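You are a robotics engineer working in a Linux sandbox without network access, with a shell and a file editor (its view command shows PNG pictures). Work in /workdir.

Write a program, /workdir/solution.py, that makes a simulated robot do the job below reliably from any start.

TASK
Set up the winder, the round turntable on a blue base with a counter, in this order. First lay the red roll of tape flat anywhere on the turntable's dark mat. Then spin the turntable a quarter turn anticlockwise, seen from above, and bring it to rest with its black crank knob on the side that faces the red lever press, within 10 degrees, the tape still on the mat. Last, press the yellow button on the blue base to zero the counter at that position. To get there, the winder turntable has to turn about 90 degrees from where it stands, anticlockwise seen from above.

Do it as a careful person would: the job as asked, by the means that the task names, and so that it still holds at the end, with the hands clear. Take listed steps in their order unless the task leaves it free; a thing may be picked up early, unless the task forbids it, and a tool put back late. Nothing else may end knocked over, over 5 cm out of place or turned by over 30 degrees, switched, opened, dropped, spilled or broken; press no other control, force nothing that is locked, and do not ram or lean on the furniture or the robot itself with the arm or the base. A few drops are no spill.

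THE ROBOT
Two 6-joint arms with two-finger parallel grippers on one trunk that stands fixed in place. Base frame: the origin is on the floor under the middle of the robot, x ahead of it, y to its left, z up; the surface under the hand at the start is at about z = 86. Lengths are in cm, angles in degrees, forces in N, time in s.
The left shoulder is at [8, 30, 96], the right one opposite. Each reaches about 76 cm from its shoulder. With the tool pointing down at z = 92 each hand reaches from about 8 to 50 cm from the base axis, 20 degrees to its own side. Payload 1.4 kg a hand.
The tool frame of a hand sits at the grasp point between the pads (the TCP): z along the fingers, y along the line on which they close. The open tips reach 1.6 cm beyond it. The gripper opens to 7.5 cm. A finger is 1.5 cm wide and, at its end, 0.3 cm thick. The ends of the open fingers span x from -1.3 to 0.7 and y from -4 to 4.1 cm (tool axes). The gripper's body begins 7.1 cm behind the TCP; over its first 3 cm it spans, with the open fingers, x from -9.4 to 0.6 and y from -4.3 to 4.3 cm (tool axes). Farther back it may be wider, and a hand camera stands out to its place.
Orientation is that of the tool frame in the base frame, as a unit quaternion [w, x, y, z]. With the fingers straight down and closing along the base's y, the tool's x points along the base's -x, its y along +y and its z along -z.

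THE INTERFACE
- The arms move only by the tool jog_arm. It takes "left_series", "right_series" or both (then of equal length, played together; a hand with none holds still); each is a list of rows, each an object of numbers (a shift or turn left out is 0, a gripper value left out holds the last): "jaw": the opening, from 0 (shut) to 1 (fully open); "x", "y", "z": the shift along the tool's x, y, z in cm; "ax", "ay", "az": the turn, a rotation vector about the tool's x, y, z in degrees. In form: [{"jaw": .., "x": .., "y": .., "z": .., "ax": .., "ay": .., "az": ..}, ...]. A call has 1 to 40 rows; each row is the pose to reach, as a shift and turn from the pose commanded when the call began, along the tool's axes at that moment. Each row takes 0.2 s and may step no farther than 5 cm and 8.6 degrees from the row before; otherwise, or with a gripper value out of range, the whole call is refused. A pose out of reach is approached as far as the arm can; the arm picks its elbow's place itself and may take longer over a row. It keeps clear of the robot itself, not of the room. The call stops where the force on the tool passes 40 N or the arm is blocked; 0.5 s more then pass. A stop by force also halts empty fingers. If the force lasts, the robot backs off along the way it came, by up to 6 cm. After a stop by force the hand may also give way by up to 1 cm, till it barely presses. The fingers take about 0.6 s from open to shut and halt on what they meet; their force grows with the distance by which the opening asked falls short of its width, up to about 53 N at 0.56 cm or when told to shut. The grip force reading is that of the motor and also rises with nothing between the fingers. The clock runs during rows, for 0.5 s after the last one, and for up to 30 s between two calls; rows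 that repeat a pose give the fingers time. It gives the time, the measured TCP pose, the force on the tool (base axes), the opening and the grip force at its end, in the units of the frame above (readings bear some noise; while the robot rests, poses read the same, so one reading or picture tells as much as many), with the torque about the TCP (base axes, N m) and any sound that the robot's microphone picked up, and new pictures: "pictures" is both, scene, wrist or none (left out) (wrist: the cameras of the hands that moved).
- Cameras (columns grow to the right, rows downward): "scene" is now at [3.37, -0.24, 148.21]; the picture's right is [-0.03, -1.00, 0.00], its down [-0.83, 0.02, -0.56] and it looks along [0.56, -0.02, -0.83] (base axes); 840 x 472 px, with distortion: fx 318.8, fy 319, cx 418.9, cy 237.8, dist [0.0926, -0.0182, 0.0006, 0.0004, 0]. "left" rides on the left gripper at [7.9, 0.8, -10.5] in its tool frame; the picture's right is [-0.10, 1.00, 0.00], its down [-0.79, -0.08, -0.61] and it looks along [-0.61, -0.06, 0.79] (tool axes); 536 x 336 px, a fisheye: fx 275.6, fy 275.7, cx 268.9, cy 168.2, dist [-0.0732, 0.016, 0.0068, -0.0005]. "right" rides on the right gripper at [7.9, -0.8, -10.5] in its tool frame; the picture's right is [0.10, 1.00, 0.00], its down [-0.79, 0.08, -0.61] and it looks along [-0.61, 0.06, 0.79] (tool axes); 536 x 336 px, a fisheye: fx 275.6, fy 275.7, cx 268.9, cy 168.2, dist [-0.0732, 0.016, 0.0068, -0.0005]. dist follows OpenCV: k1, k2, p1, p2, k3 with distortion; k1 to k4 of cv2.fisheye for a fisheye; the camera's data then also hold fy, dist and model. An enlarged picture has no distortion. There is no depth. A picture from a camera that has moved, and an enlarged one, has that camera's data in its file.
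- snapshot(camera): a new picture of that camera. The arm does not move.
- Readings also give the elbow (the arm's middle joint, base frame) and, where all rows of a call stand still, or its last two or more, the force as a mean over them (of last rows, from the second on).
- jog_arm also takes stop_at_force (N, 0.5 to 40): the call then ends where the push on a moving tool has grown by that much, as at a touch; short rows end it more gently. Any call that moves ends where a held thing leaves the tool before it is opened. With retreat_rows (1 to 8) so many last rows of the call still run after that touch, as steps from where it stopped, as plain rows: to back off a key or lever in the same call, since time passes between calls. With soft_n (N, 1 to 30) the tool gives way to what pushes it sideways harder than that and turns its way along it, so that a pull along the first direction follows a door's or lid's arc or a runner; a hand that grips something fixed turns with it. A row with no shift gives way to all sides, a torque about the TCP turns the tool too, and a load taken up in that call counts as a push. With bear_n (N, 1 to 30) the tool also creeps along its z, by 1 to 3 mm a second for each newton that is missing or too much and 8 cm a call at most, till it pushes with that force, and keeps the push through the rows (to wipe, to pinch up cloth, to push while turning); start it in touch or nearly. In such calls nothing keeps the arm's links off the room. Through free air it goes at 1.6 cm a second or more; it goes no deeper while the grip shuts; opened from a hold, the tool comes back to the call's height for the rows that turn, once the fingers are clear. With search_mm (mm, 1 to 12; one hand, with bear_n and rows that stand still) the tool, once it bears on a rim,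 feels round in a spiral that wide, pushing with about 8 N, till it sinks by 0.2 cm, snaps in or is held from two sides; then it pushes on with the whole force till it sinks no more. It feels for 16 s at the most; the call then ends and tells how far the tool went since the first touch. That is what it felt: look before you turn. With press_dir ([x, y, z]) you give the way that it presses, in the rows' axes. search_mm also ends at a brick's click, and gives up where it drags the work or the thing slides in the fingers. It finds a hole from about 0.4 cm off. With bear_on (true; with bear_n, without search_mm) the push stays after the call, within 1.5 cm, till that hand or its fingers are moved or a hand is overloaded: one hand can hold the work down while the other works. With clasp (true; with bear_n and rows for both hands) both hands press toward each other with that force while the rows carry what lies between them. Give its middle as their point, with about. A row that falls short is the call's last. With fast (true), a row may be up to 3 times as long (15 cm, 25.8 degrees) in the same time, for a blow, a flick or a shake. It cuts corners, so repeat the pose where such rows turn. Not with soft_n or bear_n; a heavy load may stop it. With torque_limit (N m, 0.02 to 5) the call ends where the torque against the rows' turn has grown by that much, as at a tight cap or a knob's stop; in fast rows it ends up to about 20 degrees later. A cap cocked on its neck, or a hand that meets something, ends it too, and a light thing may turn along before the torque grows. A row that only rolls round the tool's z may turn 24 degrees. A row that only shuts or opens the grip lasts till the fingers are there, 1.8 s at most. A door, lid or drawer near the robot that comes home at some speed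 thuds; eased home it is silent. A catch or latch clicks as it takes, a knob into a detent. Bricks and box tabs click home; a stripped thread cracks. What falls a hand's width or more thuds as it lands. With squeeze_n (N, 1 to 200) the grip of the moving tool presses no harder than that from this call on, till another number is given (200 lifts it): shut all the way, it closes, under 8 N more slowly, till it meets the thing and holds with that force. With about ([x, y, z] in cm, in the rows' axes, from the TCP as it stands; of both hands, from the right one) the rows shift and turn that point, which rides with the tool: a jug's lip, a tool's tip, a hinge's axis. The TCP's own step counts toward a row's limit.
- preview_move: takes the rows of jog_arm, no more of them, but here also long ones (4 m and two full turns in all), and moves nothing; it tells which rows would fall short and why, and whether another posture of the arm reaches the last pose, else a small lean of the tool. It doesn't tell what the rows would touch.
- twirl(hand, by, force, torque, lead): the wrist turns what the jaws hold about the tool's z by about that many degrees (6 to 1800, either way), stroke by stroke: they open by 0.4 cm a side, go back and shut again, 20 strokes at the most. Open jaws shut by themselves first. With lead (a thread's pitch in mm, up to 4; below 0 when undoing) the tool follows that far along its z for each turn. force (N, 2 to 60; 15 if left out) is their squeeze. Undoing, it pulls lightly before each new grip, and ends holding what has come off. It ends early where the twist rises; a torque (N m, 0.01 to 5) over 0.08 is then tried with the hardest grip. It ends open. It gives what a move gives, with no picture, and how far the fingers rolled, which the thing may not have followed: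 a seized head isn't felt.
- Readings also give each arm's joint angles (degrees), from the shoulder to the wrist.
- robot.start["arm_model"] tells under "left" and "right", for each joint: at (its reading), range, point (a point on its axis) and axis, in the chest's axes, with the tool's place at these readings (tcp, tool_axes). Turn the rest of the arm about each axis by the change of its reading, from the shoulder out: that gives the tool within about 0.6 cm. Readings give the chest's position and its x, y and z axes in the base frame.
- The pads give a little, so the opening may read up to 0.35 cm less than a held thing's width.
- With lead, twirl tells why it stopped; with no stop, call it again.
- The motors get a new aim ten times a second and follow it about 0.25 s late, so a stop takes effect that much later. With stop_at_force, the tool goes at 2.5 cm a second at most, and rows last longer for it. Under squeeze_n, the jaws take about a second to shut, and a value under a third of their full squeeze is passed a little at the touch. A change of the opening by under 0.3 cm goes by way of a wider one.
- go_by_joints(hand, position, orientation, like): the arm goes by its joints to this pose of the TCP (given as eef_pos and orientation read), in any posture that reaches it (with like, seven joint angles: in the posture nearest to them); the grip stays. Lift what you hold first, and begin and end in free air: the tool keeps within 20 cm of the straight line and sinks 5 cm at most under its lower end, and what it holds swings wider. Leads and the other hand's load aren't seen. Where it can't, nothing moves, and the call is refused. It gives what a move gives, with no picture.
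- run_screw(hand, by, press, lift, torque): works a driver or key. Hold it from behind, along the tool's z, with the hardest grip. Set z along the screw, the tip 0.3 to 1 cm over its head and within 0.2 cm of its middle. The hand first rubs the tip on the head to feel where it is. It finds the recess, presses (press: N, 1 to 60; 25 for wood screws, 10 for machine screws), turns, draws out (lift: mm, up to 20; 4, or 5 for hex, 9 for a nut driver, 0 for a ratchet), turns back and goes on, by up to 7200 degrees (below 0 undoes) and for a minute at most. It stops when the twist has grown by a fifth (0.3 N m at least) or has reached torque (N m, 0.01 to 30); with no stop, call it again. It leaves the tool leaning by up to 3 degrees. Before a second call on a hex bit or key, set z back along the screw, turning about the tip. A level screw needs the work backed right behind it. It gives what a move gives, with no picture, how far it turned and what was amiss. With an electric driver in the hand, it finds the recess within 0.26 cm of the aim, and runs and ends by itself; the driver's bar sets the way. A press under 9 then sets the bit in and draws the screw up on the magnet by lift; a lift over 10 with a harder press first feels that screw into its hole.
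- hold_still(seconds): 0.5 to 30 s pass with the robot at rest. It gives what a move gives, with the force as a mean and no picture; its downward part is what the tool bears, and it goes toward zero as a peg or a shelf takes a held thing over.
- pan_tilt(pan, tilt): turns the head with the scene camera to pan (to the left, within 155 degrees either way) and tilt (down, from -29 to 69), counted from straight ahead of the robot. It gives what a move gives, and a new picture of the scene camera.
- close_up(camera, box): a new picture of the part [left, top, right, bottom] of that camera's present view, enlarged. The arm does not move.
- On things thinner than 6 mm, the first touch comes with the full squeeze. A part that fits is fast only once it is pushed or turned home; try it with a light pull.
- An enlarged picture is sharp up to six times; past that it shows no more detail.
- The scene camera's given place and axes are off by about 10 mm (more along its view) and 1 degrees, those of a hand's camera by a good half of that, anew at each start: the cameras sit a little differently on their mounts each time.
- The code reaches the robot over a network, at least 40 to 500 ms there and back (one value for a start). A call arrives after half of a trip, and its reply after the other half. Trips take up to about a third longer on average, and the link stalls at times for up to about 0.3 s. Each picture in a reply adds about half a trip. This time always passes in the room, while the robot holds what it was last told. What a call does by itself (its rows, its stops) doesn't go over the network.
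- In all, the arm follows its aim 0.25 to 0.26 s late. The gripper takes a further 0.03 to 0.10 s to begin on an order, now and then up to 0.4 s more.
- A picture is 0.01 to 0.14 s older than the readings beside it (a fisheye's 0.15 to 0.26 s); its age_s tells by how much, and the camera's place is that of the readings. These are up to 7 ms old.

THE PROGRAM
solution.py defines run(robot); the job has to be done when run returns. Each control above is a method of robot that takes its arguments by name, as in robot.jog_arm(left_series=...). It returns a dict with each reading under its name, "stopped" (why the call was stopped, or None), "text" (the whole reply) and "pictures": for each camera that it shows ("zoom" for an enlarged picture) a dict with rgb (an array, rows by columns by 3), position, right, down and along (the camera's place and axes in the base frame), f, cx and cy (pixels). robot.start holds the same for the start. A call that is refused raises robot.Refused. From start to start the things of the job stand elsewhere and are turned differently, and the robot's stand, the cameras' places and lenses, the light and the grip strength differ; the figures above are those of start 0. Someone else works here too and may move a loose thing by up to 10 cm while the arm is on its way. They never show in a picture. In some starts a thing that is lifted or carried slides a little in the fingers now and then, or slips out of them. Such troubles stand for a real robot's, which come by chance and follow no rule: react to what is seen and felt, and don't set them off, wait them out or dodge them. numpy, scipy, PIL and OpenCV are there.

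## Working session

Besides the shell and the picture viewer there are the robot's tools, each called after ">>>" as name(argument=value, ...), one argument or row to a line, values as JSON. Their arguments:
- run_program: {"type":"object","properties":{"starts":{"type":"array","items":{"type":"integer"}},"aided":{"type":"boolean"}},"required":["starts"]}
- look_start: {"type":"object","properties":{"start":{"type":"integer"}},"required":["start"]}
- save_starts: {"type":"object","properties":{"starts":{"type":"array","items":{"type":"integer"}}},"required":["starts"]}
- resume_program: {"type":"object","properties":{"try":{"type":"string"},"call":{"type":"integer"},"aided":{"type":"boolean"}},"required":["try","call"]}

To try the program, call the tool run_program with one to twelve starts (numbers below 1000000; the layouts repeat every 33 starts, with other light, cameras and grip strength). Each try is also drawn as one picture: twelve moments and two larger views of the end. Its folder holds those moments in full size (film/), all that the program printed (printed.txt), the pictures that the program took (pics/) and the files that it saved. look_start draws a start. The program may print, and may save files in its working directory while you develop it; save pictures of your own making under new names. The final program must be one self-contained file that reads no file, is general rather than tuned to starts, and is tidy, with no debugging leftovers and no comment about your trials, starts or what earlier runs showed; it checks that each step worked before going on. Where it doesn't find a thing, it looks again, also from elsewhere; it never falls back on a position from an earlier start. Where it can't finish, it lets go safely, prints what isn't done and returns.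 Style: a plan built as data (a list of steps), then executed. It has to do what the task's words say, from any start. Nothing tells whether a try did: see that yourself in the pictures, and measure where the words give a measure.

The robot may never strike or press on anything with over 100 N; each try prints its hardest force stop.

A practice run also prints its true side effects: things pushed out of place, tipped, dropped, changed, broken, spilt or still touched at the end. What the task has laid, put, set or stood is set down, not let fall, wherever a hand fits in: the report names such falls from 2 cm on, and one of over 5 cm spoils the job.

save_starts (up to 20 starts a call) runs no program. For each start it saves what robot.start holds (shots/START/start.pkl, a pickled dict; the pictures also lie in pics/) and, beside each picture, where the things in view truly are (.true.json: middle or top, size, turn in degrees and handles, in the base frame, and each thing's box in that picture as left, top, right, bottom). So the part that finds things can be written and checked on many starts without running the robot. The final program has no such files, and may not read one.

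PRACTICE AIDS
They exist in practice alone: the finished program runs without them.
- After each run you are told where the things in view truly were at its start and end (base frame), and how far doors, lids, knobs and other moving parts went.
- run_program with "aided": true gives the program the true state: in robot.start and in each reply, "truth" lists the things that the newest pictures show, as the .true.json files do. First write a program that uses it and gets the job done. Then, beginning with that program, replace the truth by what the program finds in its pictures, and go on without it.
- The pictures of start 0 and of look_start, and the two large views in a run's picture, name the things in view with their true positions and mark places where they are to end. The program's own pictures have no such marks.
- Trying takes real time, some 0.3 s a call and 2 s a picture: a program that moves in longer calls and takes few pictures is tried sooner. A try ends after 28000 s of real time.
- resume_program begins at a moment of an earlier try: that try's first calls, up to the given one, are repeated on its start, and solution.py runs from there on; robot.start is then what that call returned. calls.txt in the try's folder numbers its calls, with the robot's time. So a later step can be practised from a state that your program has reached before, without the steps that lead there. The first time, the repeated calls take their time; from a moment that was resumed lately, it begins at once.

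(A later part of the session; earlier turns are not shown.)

>>> run_program(
  starts=[0],
  aided=true,
)

```text
start 0: the program ran to its end; ended at 3 s after 8 calls; force stops 0; side effects: none; picture: runs/003_start0/film.png
truly, at the start (base frame, cm): insulating tape middle [48.4, 14.9, 86.9], turned -145.0 degrees; winder mat top [77.0, -17.0, 91.3], turned -90.0 degrees; winder turntable middle [76.8, -17.0, 91.0], turned to 0.0 degrees (shut 0.0, open 360.0); counter reset button middle [60.9, -20.5, 89.7], slid to -0.0 (shut 0.0, open 0.3); test splice middle [57.7, -31.9, 86.8], turned -94.0 degrees; red cut heat-shrink sleeve middle [59.0, 38.5, 86.4]; blue cut heat-shrink sleeve middle [61.3, 36.5, 86.4]; test splice middle [57.7, -46.9, 86.8], turned -89.0 degrees; red cut wire middle [57.3, 10.5, 86.2]; black cut wire middle [58.2, 9.8, 86.2]; yellow cut wire middle [59.1, 9.1, 86.2]; cut length of spiral wrap middle [62.9, 10.5, 86.3]; press ram middle [66.5, -47.0, 101.5], slid to -0.0 (shut 0.0, open 3.8); blue tubing reel middle [74.5, 8.0, 87.4], turned -90.0 degrees; press lever middle [66.8, -50.6, 114.0], turned to -0.0 degrees (shut 0.0, open 70.0); spiral wrap tail middle [54.5, 69.8, 88.3]
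truly, at the end (base frame, cm): insulating tape middle [48.4, 14.9, 86.9], turned -145.0 degrees; winder mat top [77.0, -17.0, 91.3], turned -90.0 degrees; winder turntable middle [76.8, -17.0, 91.0], turned to 0.0 degrees (shut 0.0, open 360.0); counter reset button middle [60.9, -20.5, 89.7], slid to -0.0 (shut 0.0, open 0.3); test splice middle [57.7, -31.9, 86.8], turned -94.0 degrees; black cut heat-shrink sleeve middle [56.7, 40.5, 86.4]; red cut heat-shrink sleeve middle [59.0, 38.5, 86.4]; blue cut heat-shrink sleeve middle [61.3, 36.5, 86.4]; test splice middle [57.7, -46.9, 86.8], turned -89.0 degrees; red cut wire middle [57.3, 10.5, 86.2]; black cut wire middle [58.2, 9.8, 86.2]; press ram middle [66.5, -47.0, 101.5], slid to -0.0 (shut 0.0, open 3.8); yellow cut wire middle [59.1, 9.1, 86.2]; cut length of spiral wrap middle [62.9, 10.5, 86.3]; press lever middle [66.8, -50.6, 114.0], turned to -0.0 degrees (shut 0.0, open 70.0); blue tubing reel middle [74.5, 8.0, 87.4], turned -90.0 degrees
truly, parts that move: winder turntable turns from 0 (shut) to 360 (open) degrees: 0 at the start, 0 to 0 on the way, 0 at the end; counter reset button slides from 0 (shut) to 3 (open) mm: -0 at the start, -0 to -0 on the way, -0 at the end; press ram slides from 0 (shut) to 38 (open) mm: -0 at the start, -0 to -0 on the way, -0 at the end; press lever turns from 0 (shut) to 70 (open) degrees: -0 at the start, -0 to -0 on the way, -0 at the end
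.5, 86.4], 'corners': [[57.1, 36.0, 86.4], [56.8, 45.0, 86.4], [56.8, 45.0, 86.4], [57.1, 36.0, 86.4]], 'top_z': 86.4}, {'name': 'red cut heat-shrink sleeve', 'centre': [59.0, 38.5, 86.4], 'corners': [[59.0, 34.0, 86.4], [59.0, 43.0, 86.4], [59.0, 43.0, 86.4], [59.0, 34.0, 86.4]], 'top_z': 86.4}, {'name': 'blue cut heat-shrink sleeve', 'centre': [61.3, 36.5, 86.4], 'corners': [[61.2, 41.0, 86.4], [61.2, 41.0, 86.4], [60.9, 32.0, 86.4], [60.9, 32.0, 86.4]], 'top_z': 86.4}, {'name': 'test splice', 'centre': [57.7, -46.9, 86.8], 'size': [12.4, 1.5, 1.5], 'yaw': -89.0, 'tilt': 0, 'foot_top_z': [86.0, 87.5]}, {'name': 'red cut wire', 'centre': [57.3, 10.5, 86.2], 'corners': [[56.3, -6.0, 86.2], [57.0, 27.0, 86.2], [57.0, 27.0, 86.2], [56.3, -6.0, 86.2]], 'top_z': 86.2}, {'name': 'black cut wire', 'centre': [58.2, 9.8, 86.2], 'corners': [[57.2, -6.6, 86.2], [57.9, 26.2, 86.2], [57.9, 26.2, 86.2], [57.2, -6.6, 86.2]], 'top_z': 86.2}, {'name': 'press ram', 'centre': [66.5, -47.0, 101.5], 'moves': 'slides', 'axis': [0.0, 0.0, -1.0], 'now': -0.0, 'shut_open': [0.0, 3.8]}, {'name': 'yellow cut wire', 'centre': [59.1, 9.1, 86.2], 'corners': [[58.1, -7.2, 86.2], [58.8, 25.4, 86.2], [58.8, 25.4, 86.2], [58.1, -7.2, 86.2]], 'top_z': 86.2}, {'name': 'cut length of spiral wrap', 'centre': [62.9, 10.5, 86.3], 'corners': [[62.5, 25.0, 86.3], [62.5, 25.0, 86.3], [61.3, -4.0, 86.3], [61.3, -4.0, 86.3]], 'top_z': 86.3}, {'name': 'press lever', 'centre': [66.8, -50.6, 114.0], 'handles': [[64.5, -50.6, 122.3]], 'moves': 'turns', 'axis': [0.0, -1.0, 0.0], 'pivot': [70.0, -50.6, 102.0], 'now': -0.0, 'shut_open': [0.0, 70.0]}, {'name': 'blue tubing reel', 'centre': [74.5, 8.0, 87.4], 'size': [14.0, 14.0, 2.8], 'yaw': -90.0, 'tilt': 0, 'foot_top_z': [86.0, 88.8]}], 'pictures': {}}
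t: 3.1
left_eef_pos: [39.6, 29.84, 100.54]
left_orientation: [-0.001, 0.005, 1.0, 0.003]
left_contact_force: [-4.1, -0.7, -2.0]
left_torque: [-0.05, -0.04, -0.01]
left_width: 7.5
left_finger_force: 0.1
left_joint angles: [0.4, 25.2, 0.0, 67.8, 87.0, 90.4, -0.1]
left_elbow: [19.3, 29.9, 119.91]
right_eef_pos: [39.38, -30.32, 100.4]
right_orientation: [-0.008, 0.0, 1.0, -0.003]
right_contact_force: [-2.4, 0.0, -2.1]
right_torque: [0.02, -0.03, 0.0]
right_width: 7.5
right_finger_force: 0.0
right_joint angles: [-0.3, 25.4, 0.0, 67.9, 87.5, 90.3, -0.3]
right_elbow: [19.3, -30.1, 119.81]
chest position: [0.0, -0.0, 96.0]
chest axes: [[1.0, 0.0, 0.0], [0.0, 1.0, 0.0], [0.0, 0.0, 1.0]]
head pan, tilt: [-9.9, 40.1]
```

```bash
cd /workdir; ls -R runs/003_start0 | head -50; cat runs/003_start0/calls.txt; cut -c1-700 runs/003_start0/printed.txt | head -80
```

```text
runs/003_start0:
calls.txt
film
film.png
pics
printed.txt
solution.py

runs/003_start0/film:
00_0s.png
01_0s.png
02_2s.png
03_2s.png
04_2s.png
05_2s.png
06_3s.png
07_3s.png
08_3s.png
09_3s.png
10_3s.png
11_3s.png

runs/003_start0/pics:
000_left.json
000_left.png
000_right.json
000_right.png
000_scene.json
000_scene.png
001_zoom.json
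001_zoom.png
002_zoom.json
002_zoom.png
003_zoom.json
003_zoom.png
004_zoom.json
004_zoom.png
005_left.json
005_left.png
005_right.json
005_right.png
005_scene.json
005_scene.png
008_scene.json
008_scene.png
1 0.1 s close_up
2 0.2 s close_up
3 0.3 s close_up
4 0.3 s close_up
5 1.7 s jog_arm
6 1.9 s preview_move
7 1.9 s preview_move
8 3.1 s pan_tilt
['Refused', 'start']
dict_keys(['stopped', 'text', 't', 'left_eef_pos', 'left_orientation', 'left_contact_force', 'left_torque', 'left_width', 'left_finger_force', 'left_joint angles', 'left_elbow', 'right_eef_pos', 'right_orientation', 'right_contact_force', 'right_torque', 'right_width', 'right_finger_force', 'right_joint angles', 'right_elbow', 'chest position', 'chest axes', 'head pan, tilt', 'truth', 'pictures', 'arm_model'])
4.04 times; it has an f, cx and cy of its own
{'position': array([  3.37,  -0.24, 148.21]), 'right': array([-0.0297, -0.9996,  0.    ]), 'down': array([-0.8268,  0.0246, -0.562 ]), 'along': array([ 0.5617, -0.0167, -0.8271]), 'f': 1288.3, 'cx': 187.3, 'cy': 624.7, 'age_s': 0.054} (475, 840, 3)
t: 1.7
left_eef_pos: [39.58, 29.83, 100.51]
left_orientation: [-0.002, 0.005, 1.0, 0.003]
left_contact_force: [-6.8, 0.5, -4.3]
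left_torque: [-0.02, -0.1, -0.04]
left_width: 7.5
left_finger_force: 0.1
left_joint angles: [0.5, 25.3, 0.0, 67.9, 87.0, 90.4, -0.1]
left_elbow: [19.3, 29.9, 119.91]
right_eef_pos: [39.37, -30.31, 100.39]
right_orientation: [-0.008, 0.0, 1.0, -0.003]
right_contact_force: [-5.7, 0.1, -2.9]
right_torque: [-0.03, -0.07, -0.01]
right_width: 7.5
right_finger_force: 0.1
right_joint angles: [-0.3, 25.5, 0.0, 68.0, 87.5, 90.3, -0.3]
right_elbow: [19.4, -30.12, 119.81]
left joints allow a turn about the tool's z of: [120.0, -120.0]
right joints allow a turn about the tool's z of: [120.0, -120.0]
chest position: [0.0, -0.0, 96.0]
chest axes: [[1.0, 0.0, 0.0], [0.0, 1.0, 0.0], [0.0, 0.0, 1.0]]
head pan, tilt: [-1.7, 55.8]
dict_keys(['stopped', 'text', 't', 'left_eef_pos', 'left_orientation', 'left_contact_force', 'left_torque', 'left_width', 'left_finger_force', 'left_joint angles', 'left_elbow', 'right_eef_pos', 'right_orientation', 'right_contact_force', 'right_torque', 'right_width', 'right_finger_force', 'right_joint angles', 'right_elbow', "left joints allow a turn about the tool's z of", "right joints allow a turn about the tool's z of", 'chest position', 'chest axes', 'head pan, tilt', 'truth', 'pictures'])
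{'stopped': None, 'text': 'every row is in reach', 'every row is in reach': '', 'truth': [{'name': 'insulating tape', 'centre': [48.4, 14.9, 86.9], 'size': [6.2, 6.2, 1.9], 'yaw': -145.0, 'tilt': 0, 'foot_top_z': [86.0, 87.9]}, {'name': 'winder mat', 'top': [77.0, -17.0, 91.3], 'size': [22.4, 22.4], 'yaw': -90.0}, {'name': 'winder turntable', 'centre': [76.8, -17.0, 91.0], 'handles': [[63.8, -17.0, 94.2]], 'moves': 'turns', 'axis': [0.0, 0.0, 1.0], 'pivot': [77.0, -17.0, 90.5], 'now': 0.0, 'shut_open': [0.0, 360.0]}, {'name': 'counter reset button', 'centre': [60.9, -20.5, 89.7], 'handles': [[60.9, -20.5, 90.1]], 'moves': 'slides', 'axis': [0.0, 0.0, -1.0], 'now': -0.0, 'shut_open': [0.0, 0.
{'stopped': None, 'text': 'right hand would fall short: row 1 (row 1: joint 4 at its end (1 is at the shoulder); short by 29.9 cm and 59.0 degrees; no clear posture reaches the last pose from here)', 'right hand would fall short': 'row 1 (row 1: joint 4 at its end (1 is at the shoulder); short by 29.9 cm and 59.0 degrees; no clear posture reaches the last pose from here)', 'truth': [{'name': 'insulating tape', 'centre': [48.4, 14.9, 86.9], 'size': [6.2, 6.2, 1.9], 'yaw': -145.0, 'tilt': 0, 'foot_top_z': [86.0, 87.9]}, {'name': 'winder mat', 'top': [77.0, -17.0, 91.3], 'size': [22.4, 22.4], 'yaw': -90.0}, {'name': 'winder turntable', 'centre': [76.8, -17.0, 91.0], 'handles': [[63.8, -17.0, 94
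t: 3.1
left_eef_pos: [39.6, 29.84, 100.54]
left_orientation: [-0.001, 0.005, 1.0, 0.003]
left_contact_force: [-4.1, -0.7, -2.0]
left_torque: [-0.05, -0.04, -0.01]
left_width: 7.5
left_finger_force: 0.1
left_joint angles: [0.4, 25.2, 0.0, 67.8, 87.0, 90.4, -0.1]
left_elbow: [19.3, 29.9, 119.91]
right_eef_pos: [39.38, -30.32, 100.4]
right_orientation: [-0.008, 0.0, 1.0, -0.003]
right_contact_force: [-2.4, 0.0, -2.1]
right_torque: [0.02, -0.03, 0.0]
right_width: 7.5
right_finger_force: 0.0
right_joint angles: [-0.3, 25.4, 0.0, 67.9, 87.5, 90.3, -0.3]
right_elbow: [19.3, -30.1, 119.81]
chest position: [0.0, -0.0, 96.0]
chest axes: [[1.0, 0.0, 0.0], [0.0, 1.0, 0.0], [0.0, 0.0, 1.0]]
head pan, tilt: [-9.9, 40.1]
```

View /workdir/runs/003_start0/pics/001_zoom.png

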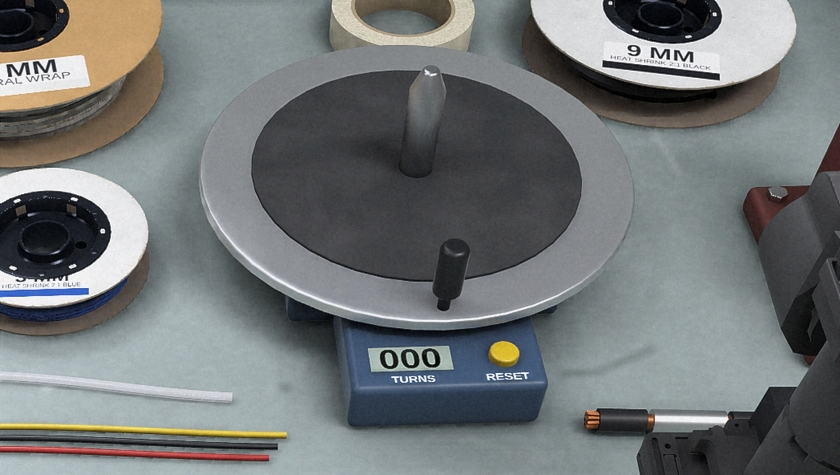

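View /workdir/runs/003_start0/pics/002_zoom.png

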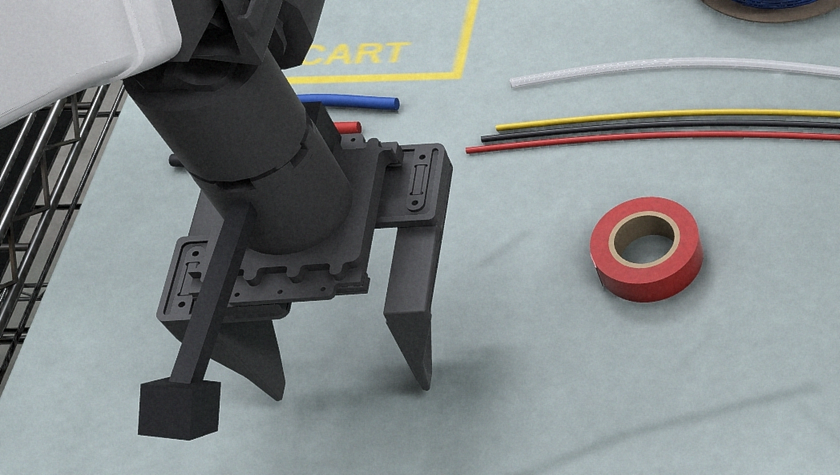

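View /workdir/runs/003_start0/pics/004_zoom.png

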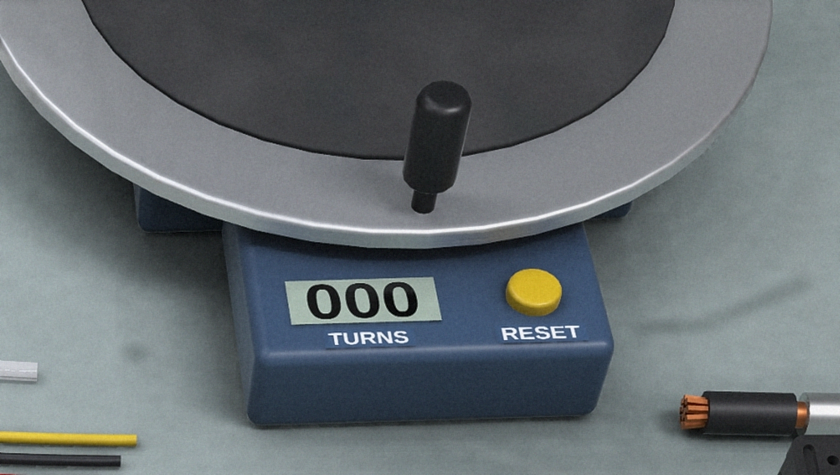

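View /workdir/runs/003_start0/film.png

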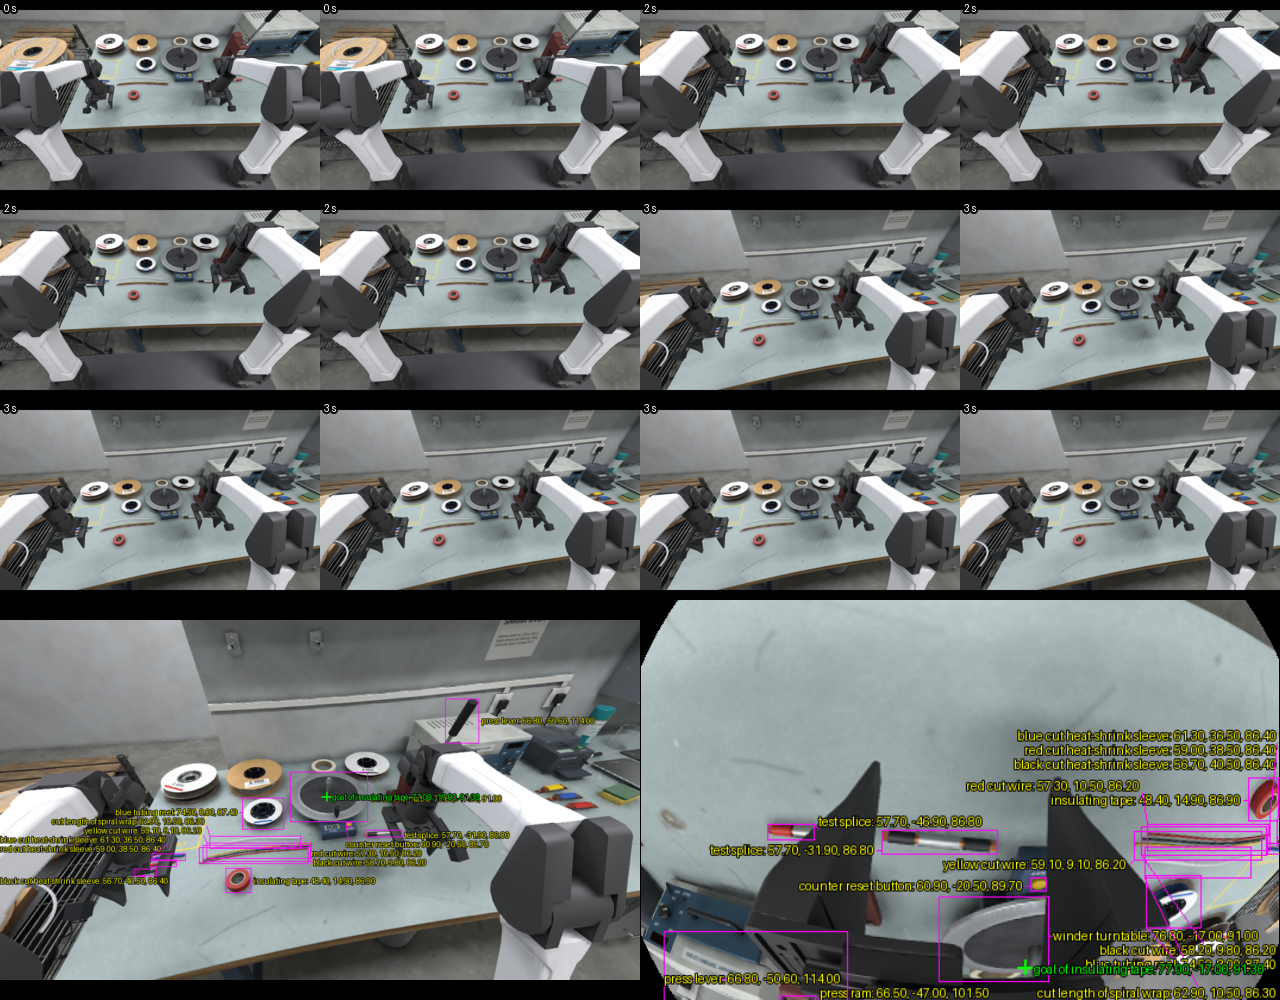

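```bash
cd /workdir; cat > geo.py <<'E'
import json,cv2,numpy as np
def load(path):
    d=json.load(open(path.replace('.png','.json')))
    for k in ('position','right','down','along','dist'):
        if k in d: d[k]=np.array(d[k],float)
    d['rgb']=cv2.imread(path)[:,:,::-1].copy()
    return d
def ray(p,uv):
    uv=np.atleast_2d(np.array(uv,float))
    K=np.array([[p['f'],0,p['cx']],[0,p.get('fy',p['f']),p['cy']],[0,0,1]])
    if 'dist' not in p: n=cv2.undistortPoints(uv[:,None],K,None)[:,0]
    elif p['model']=='fisheye': n=cv2.fisheye.undistortPoints(uv[:,None],K,p['dist'])[:,0]
    else: n=cv2.undistortPoints(uv[:,None],K,p['dist'])[:,0]
    return n[:,:1]*p['right']+n[:,1:]*p['down']+p['along']
def hit(p,uv,z):
    d=ray(p,uv); return p['position']+d*((z-p['position'][2])/d[:,2])[:,None]
def circ(P):
    A=np.c_[2*P[:,:2],np.ones(len(P))]; s=np.linalg.lstsq(A,(P[:,:2]**2).sum(1),rcond=None)[0]
    return s[:2],np.sqrt(s[2]+s[:2]@s[:2])
E
python3 - <<'E'
from geo import *
np.set_printoptions(precision=2,suppress=True)
p=load('runs/003_start0/pics/001_zoom.png')
print('mat',circ(hit(p,[(251,165),(582,188),(415,69),(420,281),(300,245),(530,258)],91.3)))
print('rim',circ(hit(p,[(201,170),(634,195),(410,45),(420,322),(300,292),(540,296)],91.1)))
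print('spindle base',hit(p,[(400,168),(432,170),(416,177)],91.3))
for z in (98,99,100,101): print('spindle top',z,hit(p,[(431,70)],z))
q=load('runs/003_start0/pics/004_zoom.png')
print('stem base',hit(q,[(412,208),(434,208)],91.1))
for z in (95.5,96,96.5,97): print('knob top',z,hit(q,[(443,95),(416,98),(471,100)],z))
for z in (92,92.5): print('knob bottom',z,hit(q,[(403,180),(455,183)],z))
print('button',hit(q,[(534,288),(506,288),(562,288)],90.1))
for z in (89,89.3,89.6): print('box top',z,hit(q,[(255,352),(612,345),(222,225),(585,225)],z))
print('box foot',hit(q,[(248,425),(596,417),(140,232),(630,215)],86))
t=load('runs/003_start0/pics/002_zoom.png')
print('tape outer',circ(hit(t,[(590,243),(697,235),(645,197),(640,286)],87.9)))
print('tape core',circ(hit(t,[(608,241),(679,238),(645,211),(642,268)],87.9)))
print('tape hole',circ(hit(t,[(614,241),(674,238),(645,216),(642,263)],87.9)))
print('cam cube',hit(t,[(140,383),(221,382),(139,433),(188,440),(218,432)],100))
E
```

```text
mat (array([ 80.46, -18.54]), np.float64(11.735804583302915))
rim (array([ 80.5 , -18.49]), np.float64(15.21083888035801))
spindle base [[ 80.4  -17.5   91.3 ]
 [ 80.11 -19.72  91.3 ]
 [ 79.37 -18.5   91.3 ]]
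spindle top 98 [[ 81.64 -18.81  98.  ]]
spindle top 99 [[ 80.08 -18.44  99.  ]]
spindle top 100 [[ 78.52 -18.07 100.  ]]
spindle top 101 [[ 76.96 -17.7  101.  ]]
stem base [[ 66.33 -18.21  91.1 ]
 [ 66.31 -18.98  91.1 ]]
knob top 95.5 [[ 66.98 -18.64  95.5 ]
 [ 66.85 -17.71  95.5 ]
 [ 66.7  -19.55  95.5 ]]
knob top 96 [[ 66.38 -18.47  96.  ]
 [ 66.25 -17.54  96.  ]
 [ 66.1  -19.37  96.  ]]
knob top 96.5 [[ 65.77 -18.29  96.5 ]
 [ 65.65 -17.37  96.5 ]
 [ 65.49 -19.18  96.5 ]]
knob top 97 [[ 65.17 -18.12  97.  ]
 [ 65.05 -17.21  97.  ]
 [ 64.89 -19.    97.  ]]
knob bottom 92 [[ 66.77 -17.81  92.  ]
 [ 66.56 -19.6   92.  ]]
knob bottom 92.5 [[ 66.2  -17.65  92.5 ]
 [ 66.   -19.43  92.5 ]]
button [[ 63.27 -22.21  90.1 ]
 [ 63.3  -21.24  90.1 ]
 [ 63.24 -23.19  90.1 ]]
box top 89 [[ 61.56 -12.4   89.  ]
 [ 61.53 -24.87  89.  ]
 [ 67.96 -11.85  89.  ]
 [ 67.57 -25.02  89.  ]]
box top 89.3 [[ 61.27 -12.34  89.3 ]
 [ 61.24 -24.75  89.3 ]
 [ 67.63 -11.79  89.3 ]
 [ 67.24 -24.9   89.3 ]]
box top 89.6 [[ 60.97 -12.28  89.6 ]
 [ 60.94 -24.62  89.6 ]
 [ 67.3  -11.73  89.6 ]
 [ 66.92 -24.77  89.6 ]]
box foot [[ 60.93 -12.4   86.  ]
 [ 60.94 -24.88  86.  ]
 [ 70.94  -9.28  86.  ]
 [ 71.32 -28.1   86.  ]]
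tape outer (array([49.63, 14.68]), np.float64(3.256922688153025))
tape core (array([49.73, 14.69]), np.float64(2.125304296804808))
tape hole (array([49.72, 14.66]), np.float64(1.7729600453109662))
cam cube [[ 33.08  33.21 100.  ]
 [ 33.03  29.64 100.  ]
 [ 30.56  32.46 100.  ]
 [ 30.15  30.25 100.  ]
 [ 30.5   29.08 100.  ]]
```

```bash
cd /workdir; cat > kin.py <<'E'
import pickle,numpy as np
from scipy.spatial.transform import Rotation as Rot
from scipy.optimize import least_squares
np.set_printoptions(precision=2,suppress=True,linewidth=160)
class Kin:
    def __init__(s,start,side):
        m=start['arm_model'][side]; idx=[0,1,3,4,5,6]
        s.at=np.array(m['at'])[idx]; s.range=np.array(m['range'])[idx]
        s.pt=np.array(m['point'])[idx]+start['chest position']; s.ax=np.array(m['axis'])[idx]; s.ax/=np.linalg.norm(s.ax,axis=1)[:,None]
        s.tcp=np.array(m['tcp'])+start['chest position']; s.R=np.array(m['tool_axes']).T
    def fk(s,q,allp=False):
        R=np.eye(3); t=np.zeros(3); pts=[]
        for a,p,d in zip(s.ax,s.pt,np.radians(q-s.at)):
            pts.append(R@p+t)
            Rj=Rot.from_rotvec(a*d).as_matrix()
            t=t+R@(p-Rj@p); R=R@Rj
        return (R@s.tcp+t,R@s.R,np.array(pts)) if allp else (R@s.tcp+t,R@s.R)
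    def ik(s,p,R,q0=None):
        def f(q):
            a,b=s.fk(q); return np.r_[a-p,20*Rot.from_matrix(b@R.T).as_rotvec()]
        r=least_squares(f,np.clip(s.at if q0 is None else q0,s.range[:,0]+.01,s.range[:,1]-.01),bounds=(s.range[:,0],s.range[:,1]))
        return r.x,np.linalg.norm(r.fun)
def ori(az,tilt,roll=0):
    return (Rot.from_euler('z',az,degrees=True)*Rot.from_euler('y',180-tilt,degrees=True)*Rot.from_euler('z',roll,degrees=True)).as_matrix()
E
python3 - <<'E'
from kin import *
st=pickle.load(open('shots/0/start.pkl','rb'))
K=Kin(st,'right')
print(ori(0,0)); print(ori(0,45))
print(K.fk(np.array([-0.3, 25.5, 68.0, 87.5, 90.3, -0.3])))
for z in (87,92.3,95):
  for tilt in (0,20,30,40,45,50,55,60,65,70,80,90):
    ok=[];q=None
    for r in np.arange(20,80,0.5):
        q,e=K.ik(np.array([6+r,-30,z]),ori(0,tilt),q)
        if e<0.02: ok.append((r,q))
    print(z,tilt,ok[0][0],ok[-1][0],ok[0][1],ok[-1][1],'cam dz %.1f'%(10.5*np.cos(np.radians(tilt))-7.9*np.sin(np.radians(tilt))))
E
```

```text
[[-1.  0.  0.]
 [ 0.  1.  0.]
 [-0.  0. -1.]]
[[-0.71  0.    0.71]
 [ 0.    1.    0.  ]
 [-0.71  0.   -0.71]]
(array([ 39.36, -30.28, 100.37]), array([[-1.  ,  0.  , -0.02],
       [ 0.  ,  1.  , -0.01],
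       [ 0.02, -0.01, -1.  ]]))
87 0 20.0 46.5 [  0.    -0.26 130.8   49.46  90.    -0.01] [ 0.   65.43 29.07 85.49 90.   -0.01] cam dz 10.5
87 20 20.0 55.0 [  0.   -20.92 146.97  33.94  90.    -0.01] [ 0.   65.63 28.55 65.81 90.   -0.01] cam dz 7.2
87 30 20.0 59.5 [  0.   -32.04 155.17  26.87  90.    -0.01] [ 0.   67.42 27.51 55.07 90.   -0.01] cam dz 5.1
87 40 20.0 64.0 [  0.   -44.19 163.33  20.85  90.    -0.01] [ 0.   71.09 24.27 44.63 90.   -0.01] cam dz 3.0
87 45 20.0 66.0 [ -0.   -50.92 167.36  18.56  90.    -0.01] [ 0.   71.63 25.8  37.57 90.   -0.01] cam dz 1.8
87 50 20.0 68.0 [ -0.   -58.41 171.32  17.09  90.    -0.01] [ 0.   73.44 25.09 31.46 90.   -0.01] cam dz 0.7
87 55 20.5 70.0 [ -0.   -63.73 175.    13.73  90.    -0.01] [ 0.   77.28 20.62 27.09 90.   -0.01] cam dz -0.4
87 60 26.0 71.5 [  0.   -34.47 174.54 -20.08  90.    -0.01] [ 0.   76.59 25.58 17.83 90.   -0.01] cam dz -1.6
87 65 29.0 73.0 [  0.   -18.74 174.42 -40.68  90.    -0.01] [ 0.   78.41 25.71 10.87 90.   -0.01] cam dz -2.7
87 70 31.0 74.5 [  0.    -5.72 174.75 -59.04  90.    -0.01] [ 0.   83.04 20.38  6.58 90.   -0.01] cam dz -3.8
87 80 37.0 76.5 [  0.    21.24 166.75 -88.    90.    -0.01] [ 0.   89.08 16.76 -5.85 90.   -0.01] cam dz -6.0
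87 90 50.5 77.0 [  0.    41.82 136.14 -87.97  90.    -0.01] [  0.    87.82  28.77 -26.6   90.    -0.01] cam dz -7.9
92.3 0 20.0 43.5 [  0.    -4.57 122.05  62.52  90.    -0.01] [ 0.   52.96 40.68 86.35 90.   -0.01] cam dz 10.5
92.3 20 20.0 53.5 [  0.   -24.76 136.68  48.07  90.    -0.01] [ 0.   65.91 15.44 78.64 90.   -0.01] cam dz 7.2
92.3 30 20.0 58.0 [  0.   -35.52 144.22  41.29  90.    -0.01] [ 0.   65.1  19.7  65.2  90.   -0.01] cam dz 5.1
92.3 40 20.0 62.5 [  0.   -46.97 151.81  35.16  90.    -0.01] [ 0.   66.32 21.47 52.2  90.   -0.01] cam dz 3.0
92.3 45 20.0 64.5 [ -0.   -53.07 155.6   32.47  90.    -0.01] [ 0.   65.25 26.27 43.48 90.   -0.01] cam dz 1.8
92.3 50 20.0 66.5 [ -0.   -59.51 159.35  30.15  90.    -0.01] [ 0.   65.71 28.33 35.95 90.   -0.01] cam dz 0.7
92.3 55 20.0 68.5 [ -0.   -66.42 163.06  28.36  90.    -0.01] [ 0.   67.38 28.33 29.29 90.   -0.01] cam dz -0.4
92.3 60 20.0 70.5 [ -0.   -73.96 166.68  27.28  90.    -0.01] [ 0.   70.53 25.65 23.81 90.   -0.01] cam dz -1.6
92.3 65 20.0 72.0 [ -0.   -82.42 170.16  27.25  90.    -0.01] [ 0.   70.73 29.09 15.17 90.   -0.01] cam dz -2.7
92.3 70 21.0 73.5 [ -0.   -86.2  174.08  22.12  90.    -0.01] [ 0.   72.8  29.04  8.16 90.   -0.01] cam dz -3.8
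92.3 80 32.0 76.0 [  0.   -16.88 174.82 -57.95  90.    -0.01] [ 0.   78.64 26.01 -4.66 90.   -0.01] cam dz -6.0
92.3 90 41.5 77.5 [  0.    18.96 158.95 -87.91  90.    -0.01] [  0.    85.03  22.34 -17.37  90.    -0.01] cam dz -7.9
95 0 20.0 41.5 [  0.    -5.69 116.81  68.87  90.    -0.01] [ 0.   46.51 46.12 87.36 90.   -0.01] cam dz 10.5
95 20 20.0 52.0 [  0.   -25.34 130.85  54.49  90.    -0.01] [ 0.   58.07 24.47 77.45 90.   -0.01] cam dz 7.2
95 30 20.0 56.5 [  0.   -35.75 138.17  47.57  90.    -0.01] [ 0.   57.98 27.25 64.77 90.   -0.01] cam dz 5.1
95 40 20.0 61.5 [  0.   -46.7  145.61  41.09  90.    -0.01] [ 0.   64.26 19.15 56.59 90.   -0.01] cam dz 3.0
95 45 20.0 63.5 [ -0.   -52.44 149.34  38.1   90.    -0.01] [ 0.   61.99 26.34 46.66 90.   -0.01] cam dz 1.8
95 50 20.0 66.0 [ -0.   -58.42 153.07  35.34  90.    -0.01] [ 0.   68.06 17.31 44.62 90.   -0.01] cam dz 0.7
95 55 20.0 68.0 [ -0.   -64.7  156.78  32.91  90.    -0.01] [ 0.   67.9  21.02 36.07 90.   -0.01] cam dz -0.4
95 60 20.0 70.0 [ -0.   -71.37 160.45  30.91  90.    -0.01] [ 0.   70.76 18.93 30.3  90.   -0.01] cam dz -1.6
95 65 20.0 71.5 [ -0.   -78.57 164.05  29.51  90.    -0.01] [ 0.   68.86 26.65 19.49 90.   -0.01] cam dz -2.7
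95 70 20.0 73.0 [ -0.   -86.49 167.54  28.94  90.    -0.01] [ 0.   70.03 28.4  11.56 90.   -0.01] cam dz -3.8
95 80 29.0 75.5 [  0.   -44.15 174.87 -30.72  90.    -0.01] [ 0.   74.03 29.18 -3.22 90.   -0.01] cam dz -6.0
95 90 34.0 77.5 [  0.    -5.86 174.61 -78.76  90.    -0.01] [  0.    84.1   18.1  -12.21  90.    -0.01] cam dz -7.9
```

```bash
cd /workdir; cat > devlib.py <<'E'
import pickle, numpy as np
from scipy.spatial.transform import Rotation as Rot
np.set_printoptions(precision=2,suppress=True,linewidth=160)
class Log:
    def __init__(s,robot):
        s._r=robot; s.start=robot.start; s.Refused=robot.Refused; s.log=[('start',{},robot.start)]; s.last=dict(robot.start)
    def __getattr__(s,n):
        f=getattr(s._r,n)
        def g(**k):
            r=f(**k); s.log.append((n,k,r)); s.last.update(r); return r
        return g
    def save(s): pickle.dump(s.log,open('log.pkl','wb'))
def ori(az,tilt,roll=0):
    return (Rot.from_euler('z',az,degrees=True)*Rot.from_euler('y',180-tilt,degrees=True)*Rot.from_euler('z',roll,degrees=True)).as_matrix()
def pose(r,side):
    q=r[side+'_orientation']; return np.array(r[side+'_eef_pos']),Rot.from_quat([*q[1:],q[0]]).as_matrix()
def azim(side,p): return np.degrees(np.arctan2(p[1]-(30 if side=='left' else -30),p[0]-6))
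def move(rb,side,p,R,jaw=None,step=3.0,hold=0,**k):
    p0,R0=pose(rb.last,side); d=R0.T@(np.array(p)-p0); w=np.degrees(Rot.from_matrix(R0.T@R).as_rotvec())
    n=int(max(1,np.ceil(np.linalg.norm(d)/step),np.ceil(np.linalg.norm(w)/6)))
    rows=[]
    for i in list(range(1,n+1))+[n]*hold:
        row=dict(zip(('x','y','z','ax','ay','az'),map(float,np.r_[d,w]*i/n)))
        if jaw is not None: row['jaw']=jaw
        rows.append(row)
    r=rb.jog_arm(**{side+'_series':rows},**k)
    p1,R1=pose(r,side)
    print(side,'t',r['t'],'to',np.array(p),'err',p1-p,np.degrees(Rot.from_matrix(R1@R.T).as_rotvec()),'F',r[side+'_contact_force'],'w',r[side+'_width'],'q',r[side+'_joint angles'],r['stopped'])
    return r
def truth(r,name):
    for t in r.get('truth',[]):
        if t['name']==name: return t
E
cat > solution.py <<'E'
import sys; sys.path.insert(0,'/workdir')
from devlib import *
def run(robot):
    rb=Log(robot)
    try:
        P=np.array(truth(rb.start,'winder mat')['top'])
        s='right' if P[1]<0 else 'left'
        rb.pan_tilt(pan=float(np.degrees(np.arctan2(P[1],P[0]))),tilt=42.)
        p0,_=pose(rb.last,s)
        move(rb,s,p0+[0,0,12],ori(0,25),pictures='wrist')
        for d,tilt,daz in [((-26,-2,12),25,0),((-26,-2,12),40,0),((-20,-2,14),45,0),((-18,0,8),45,0),((-18,6,8),50,0),((-18,-7,8),50,0),((-18,-7,8),50,20),((-14,-6,10),60,0),((-20,-3,4),50,0),((-28,-3,4),40,0),((-28,-3,14),25,0),((-26,-2,12),25,0)]:
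            p=P+d
            move(rb,s,p,ori(azim(s,p)+daz,tilt))
            move(rb,s,p,ori(azim(s,p)+daz,tilt),hold=1,pictures='both')
        rb.close_up(camera=s,box=[150,90,400,250])
        move(rb,s,p,ori(azim(s,p),25),jaw=0.,hold=4,pictures='wrist')
        rb.close_up(camera=s,box=[150,90,400,250])
    finally: rb.save()
E
```

```text
(no output)
```

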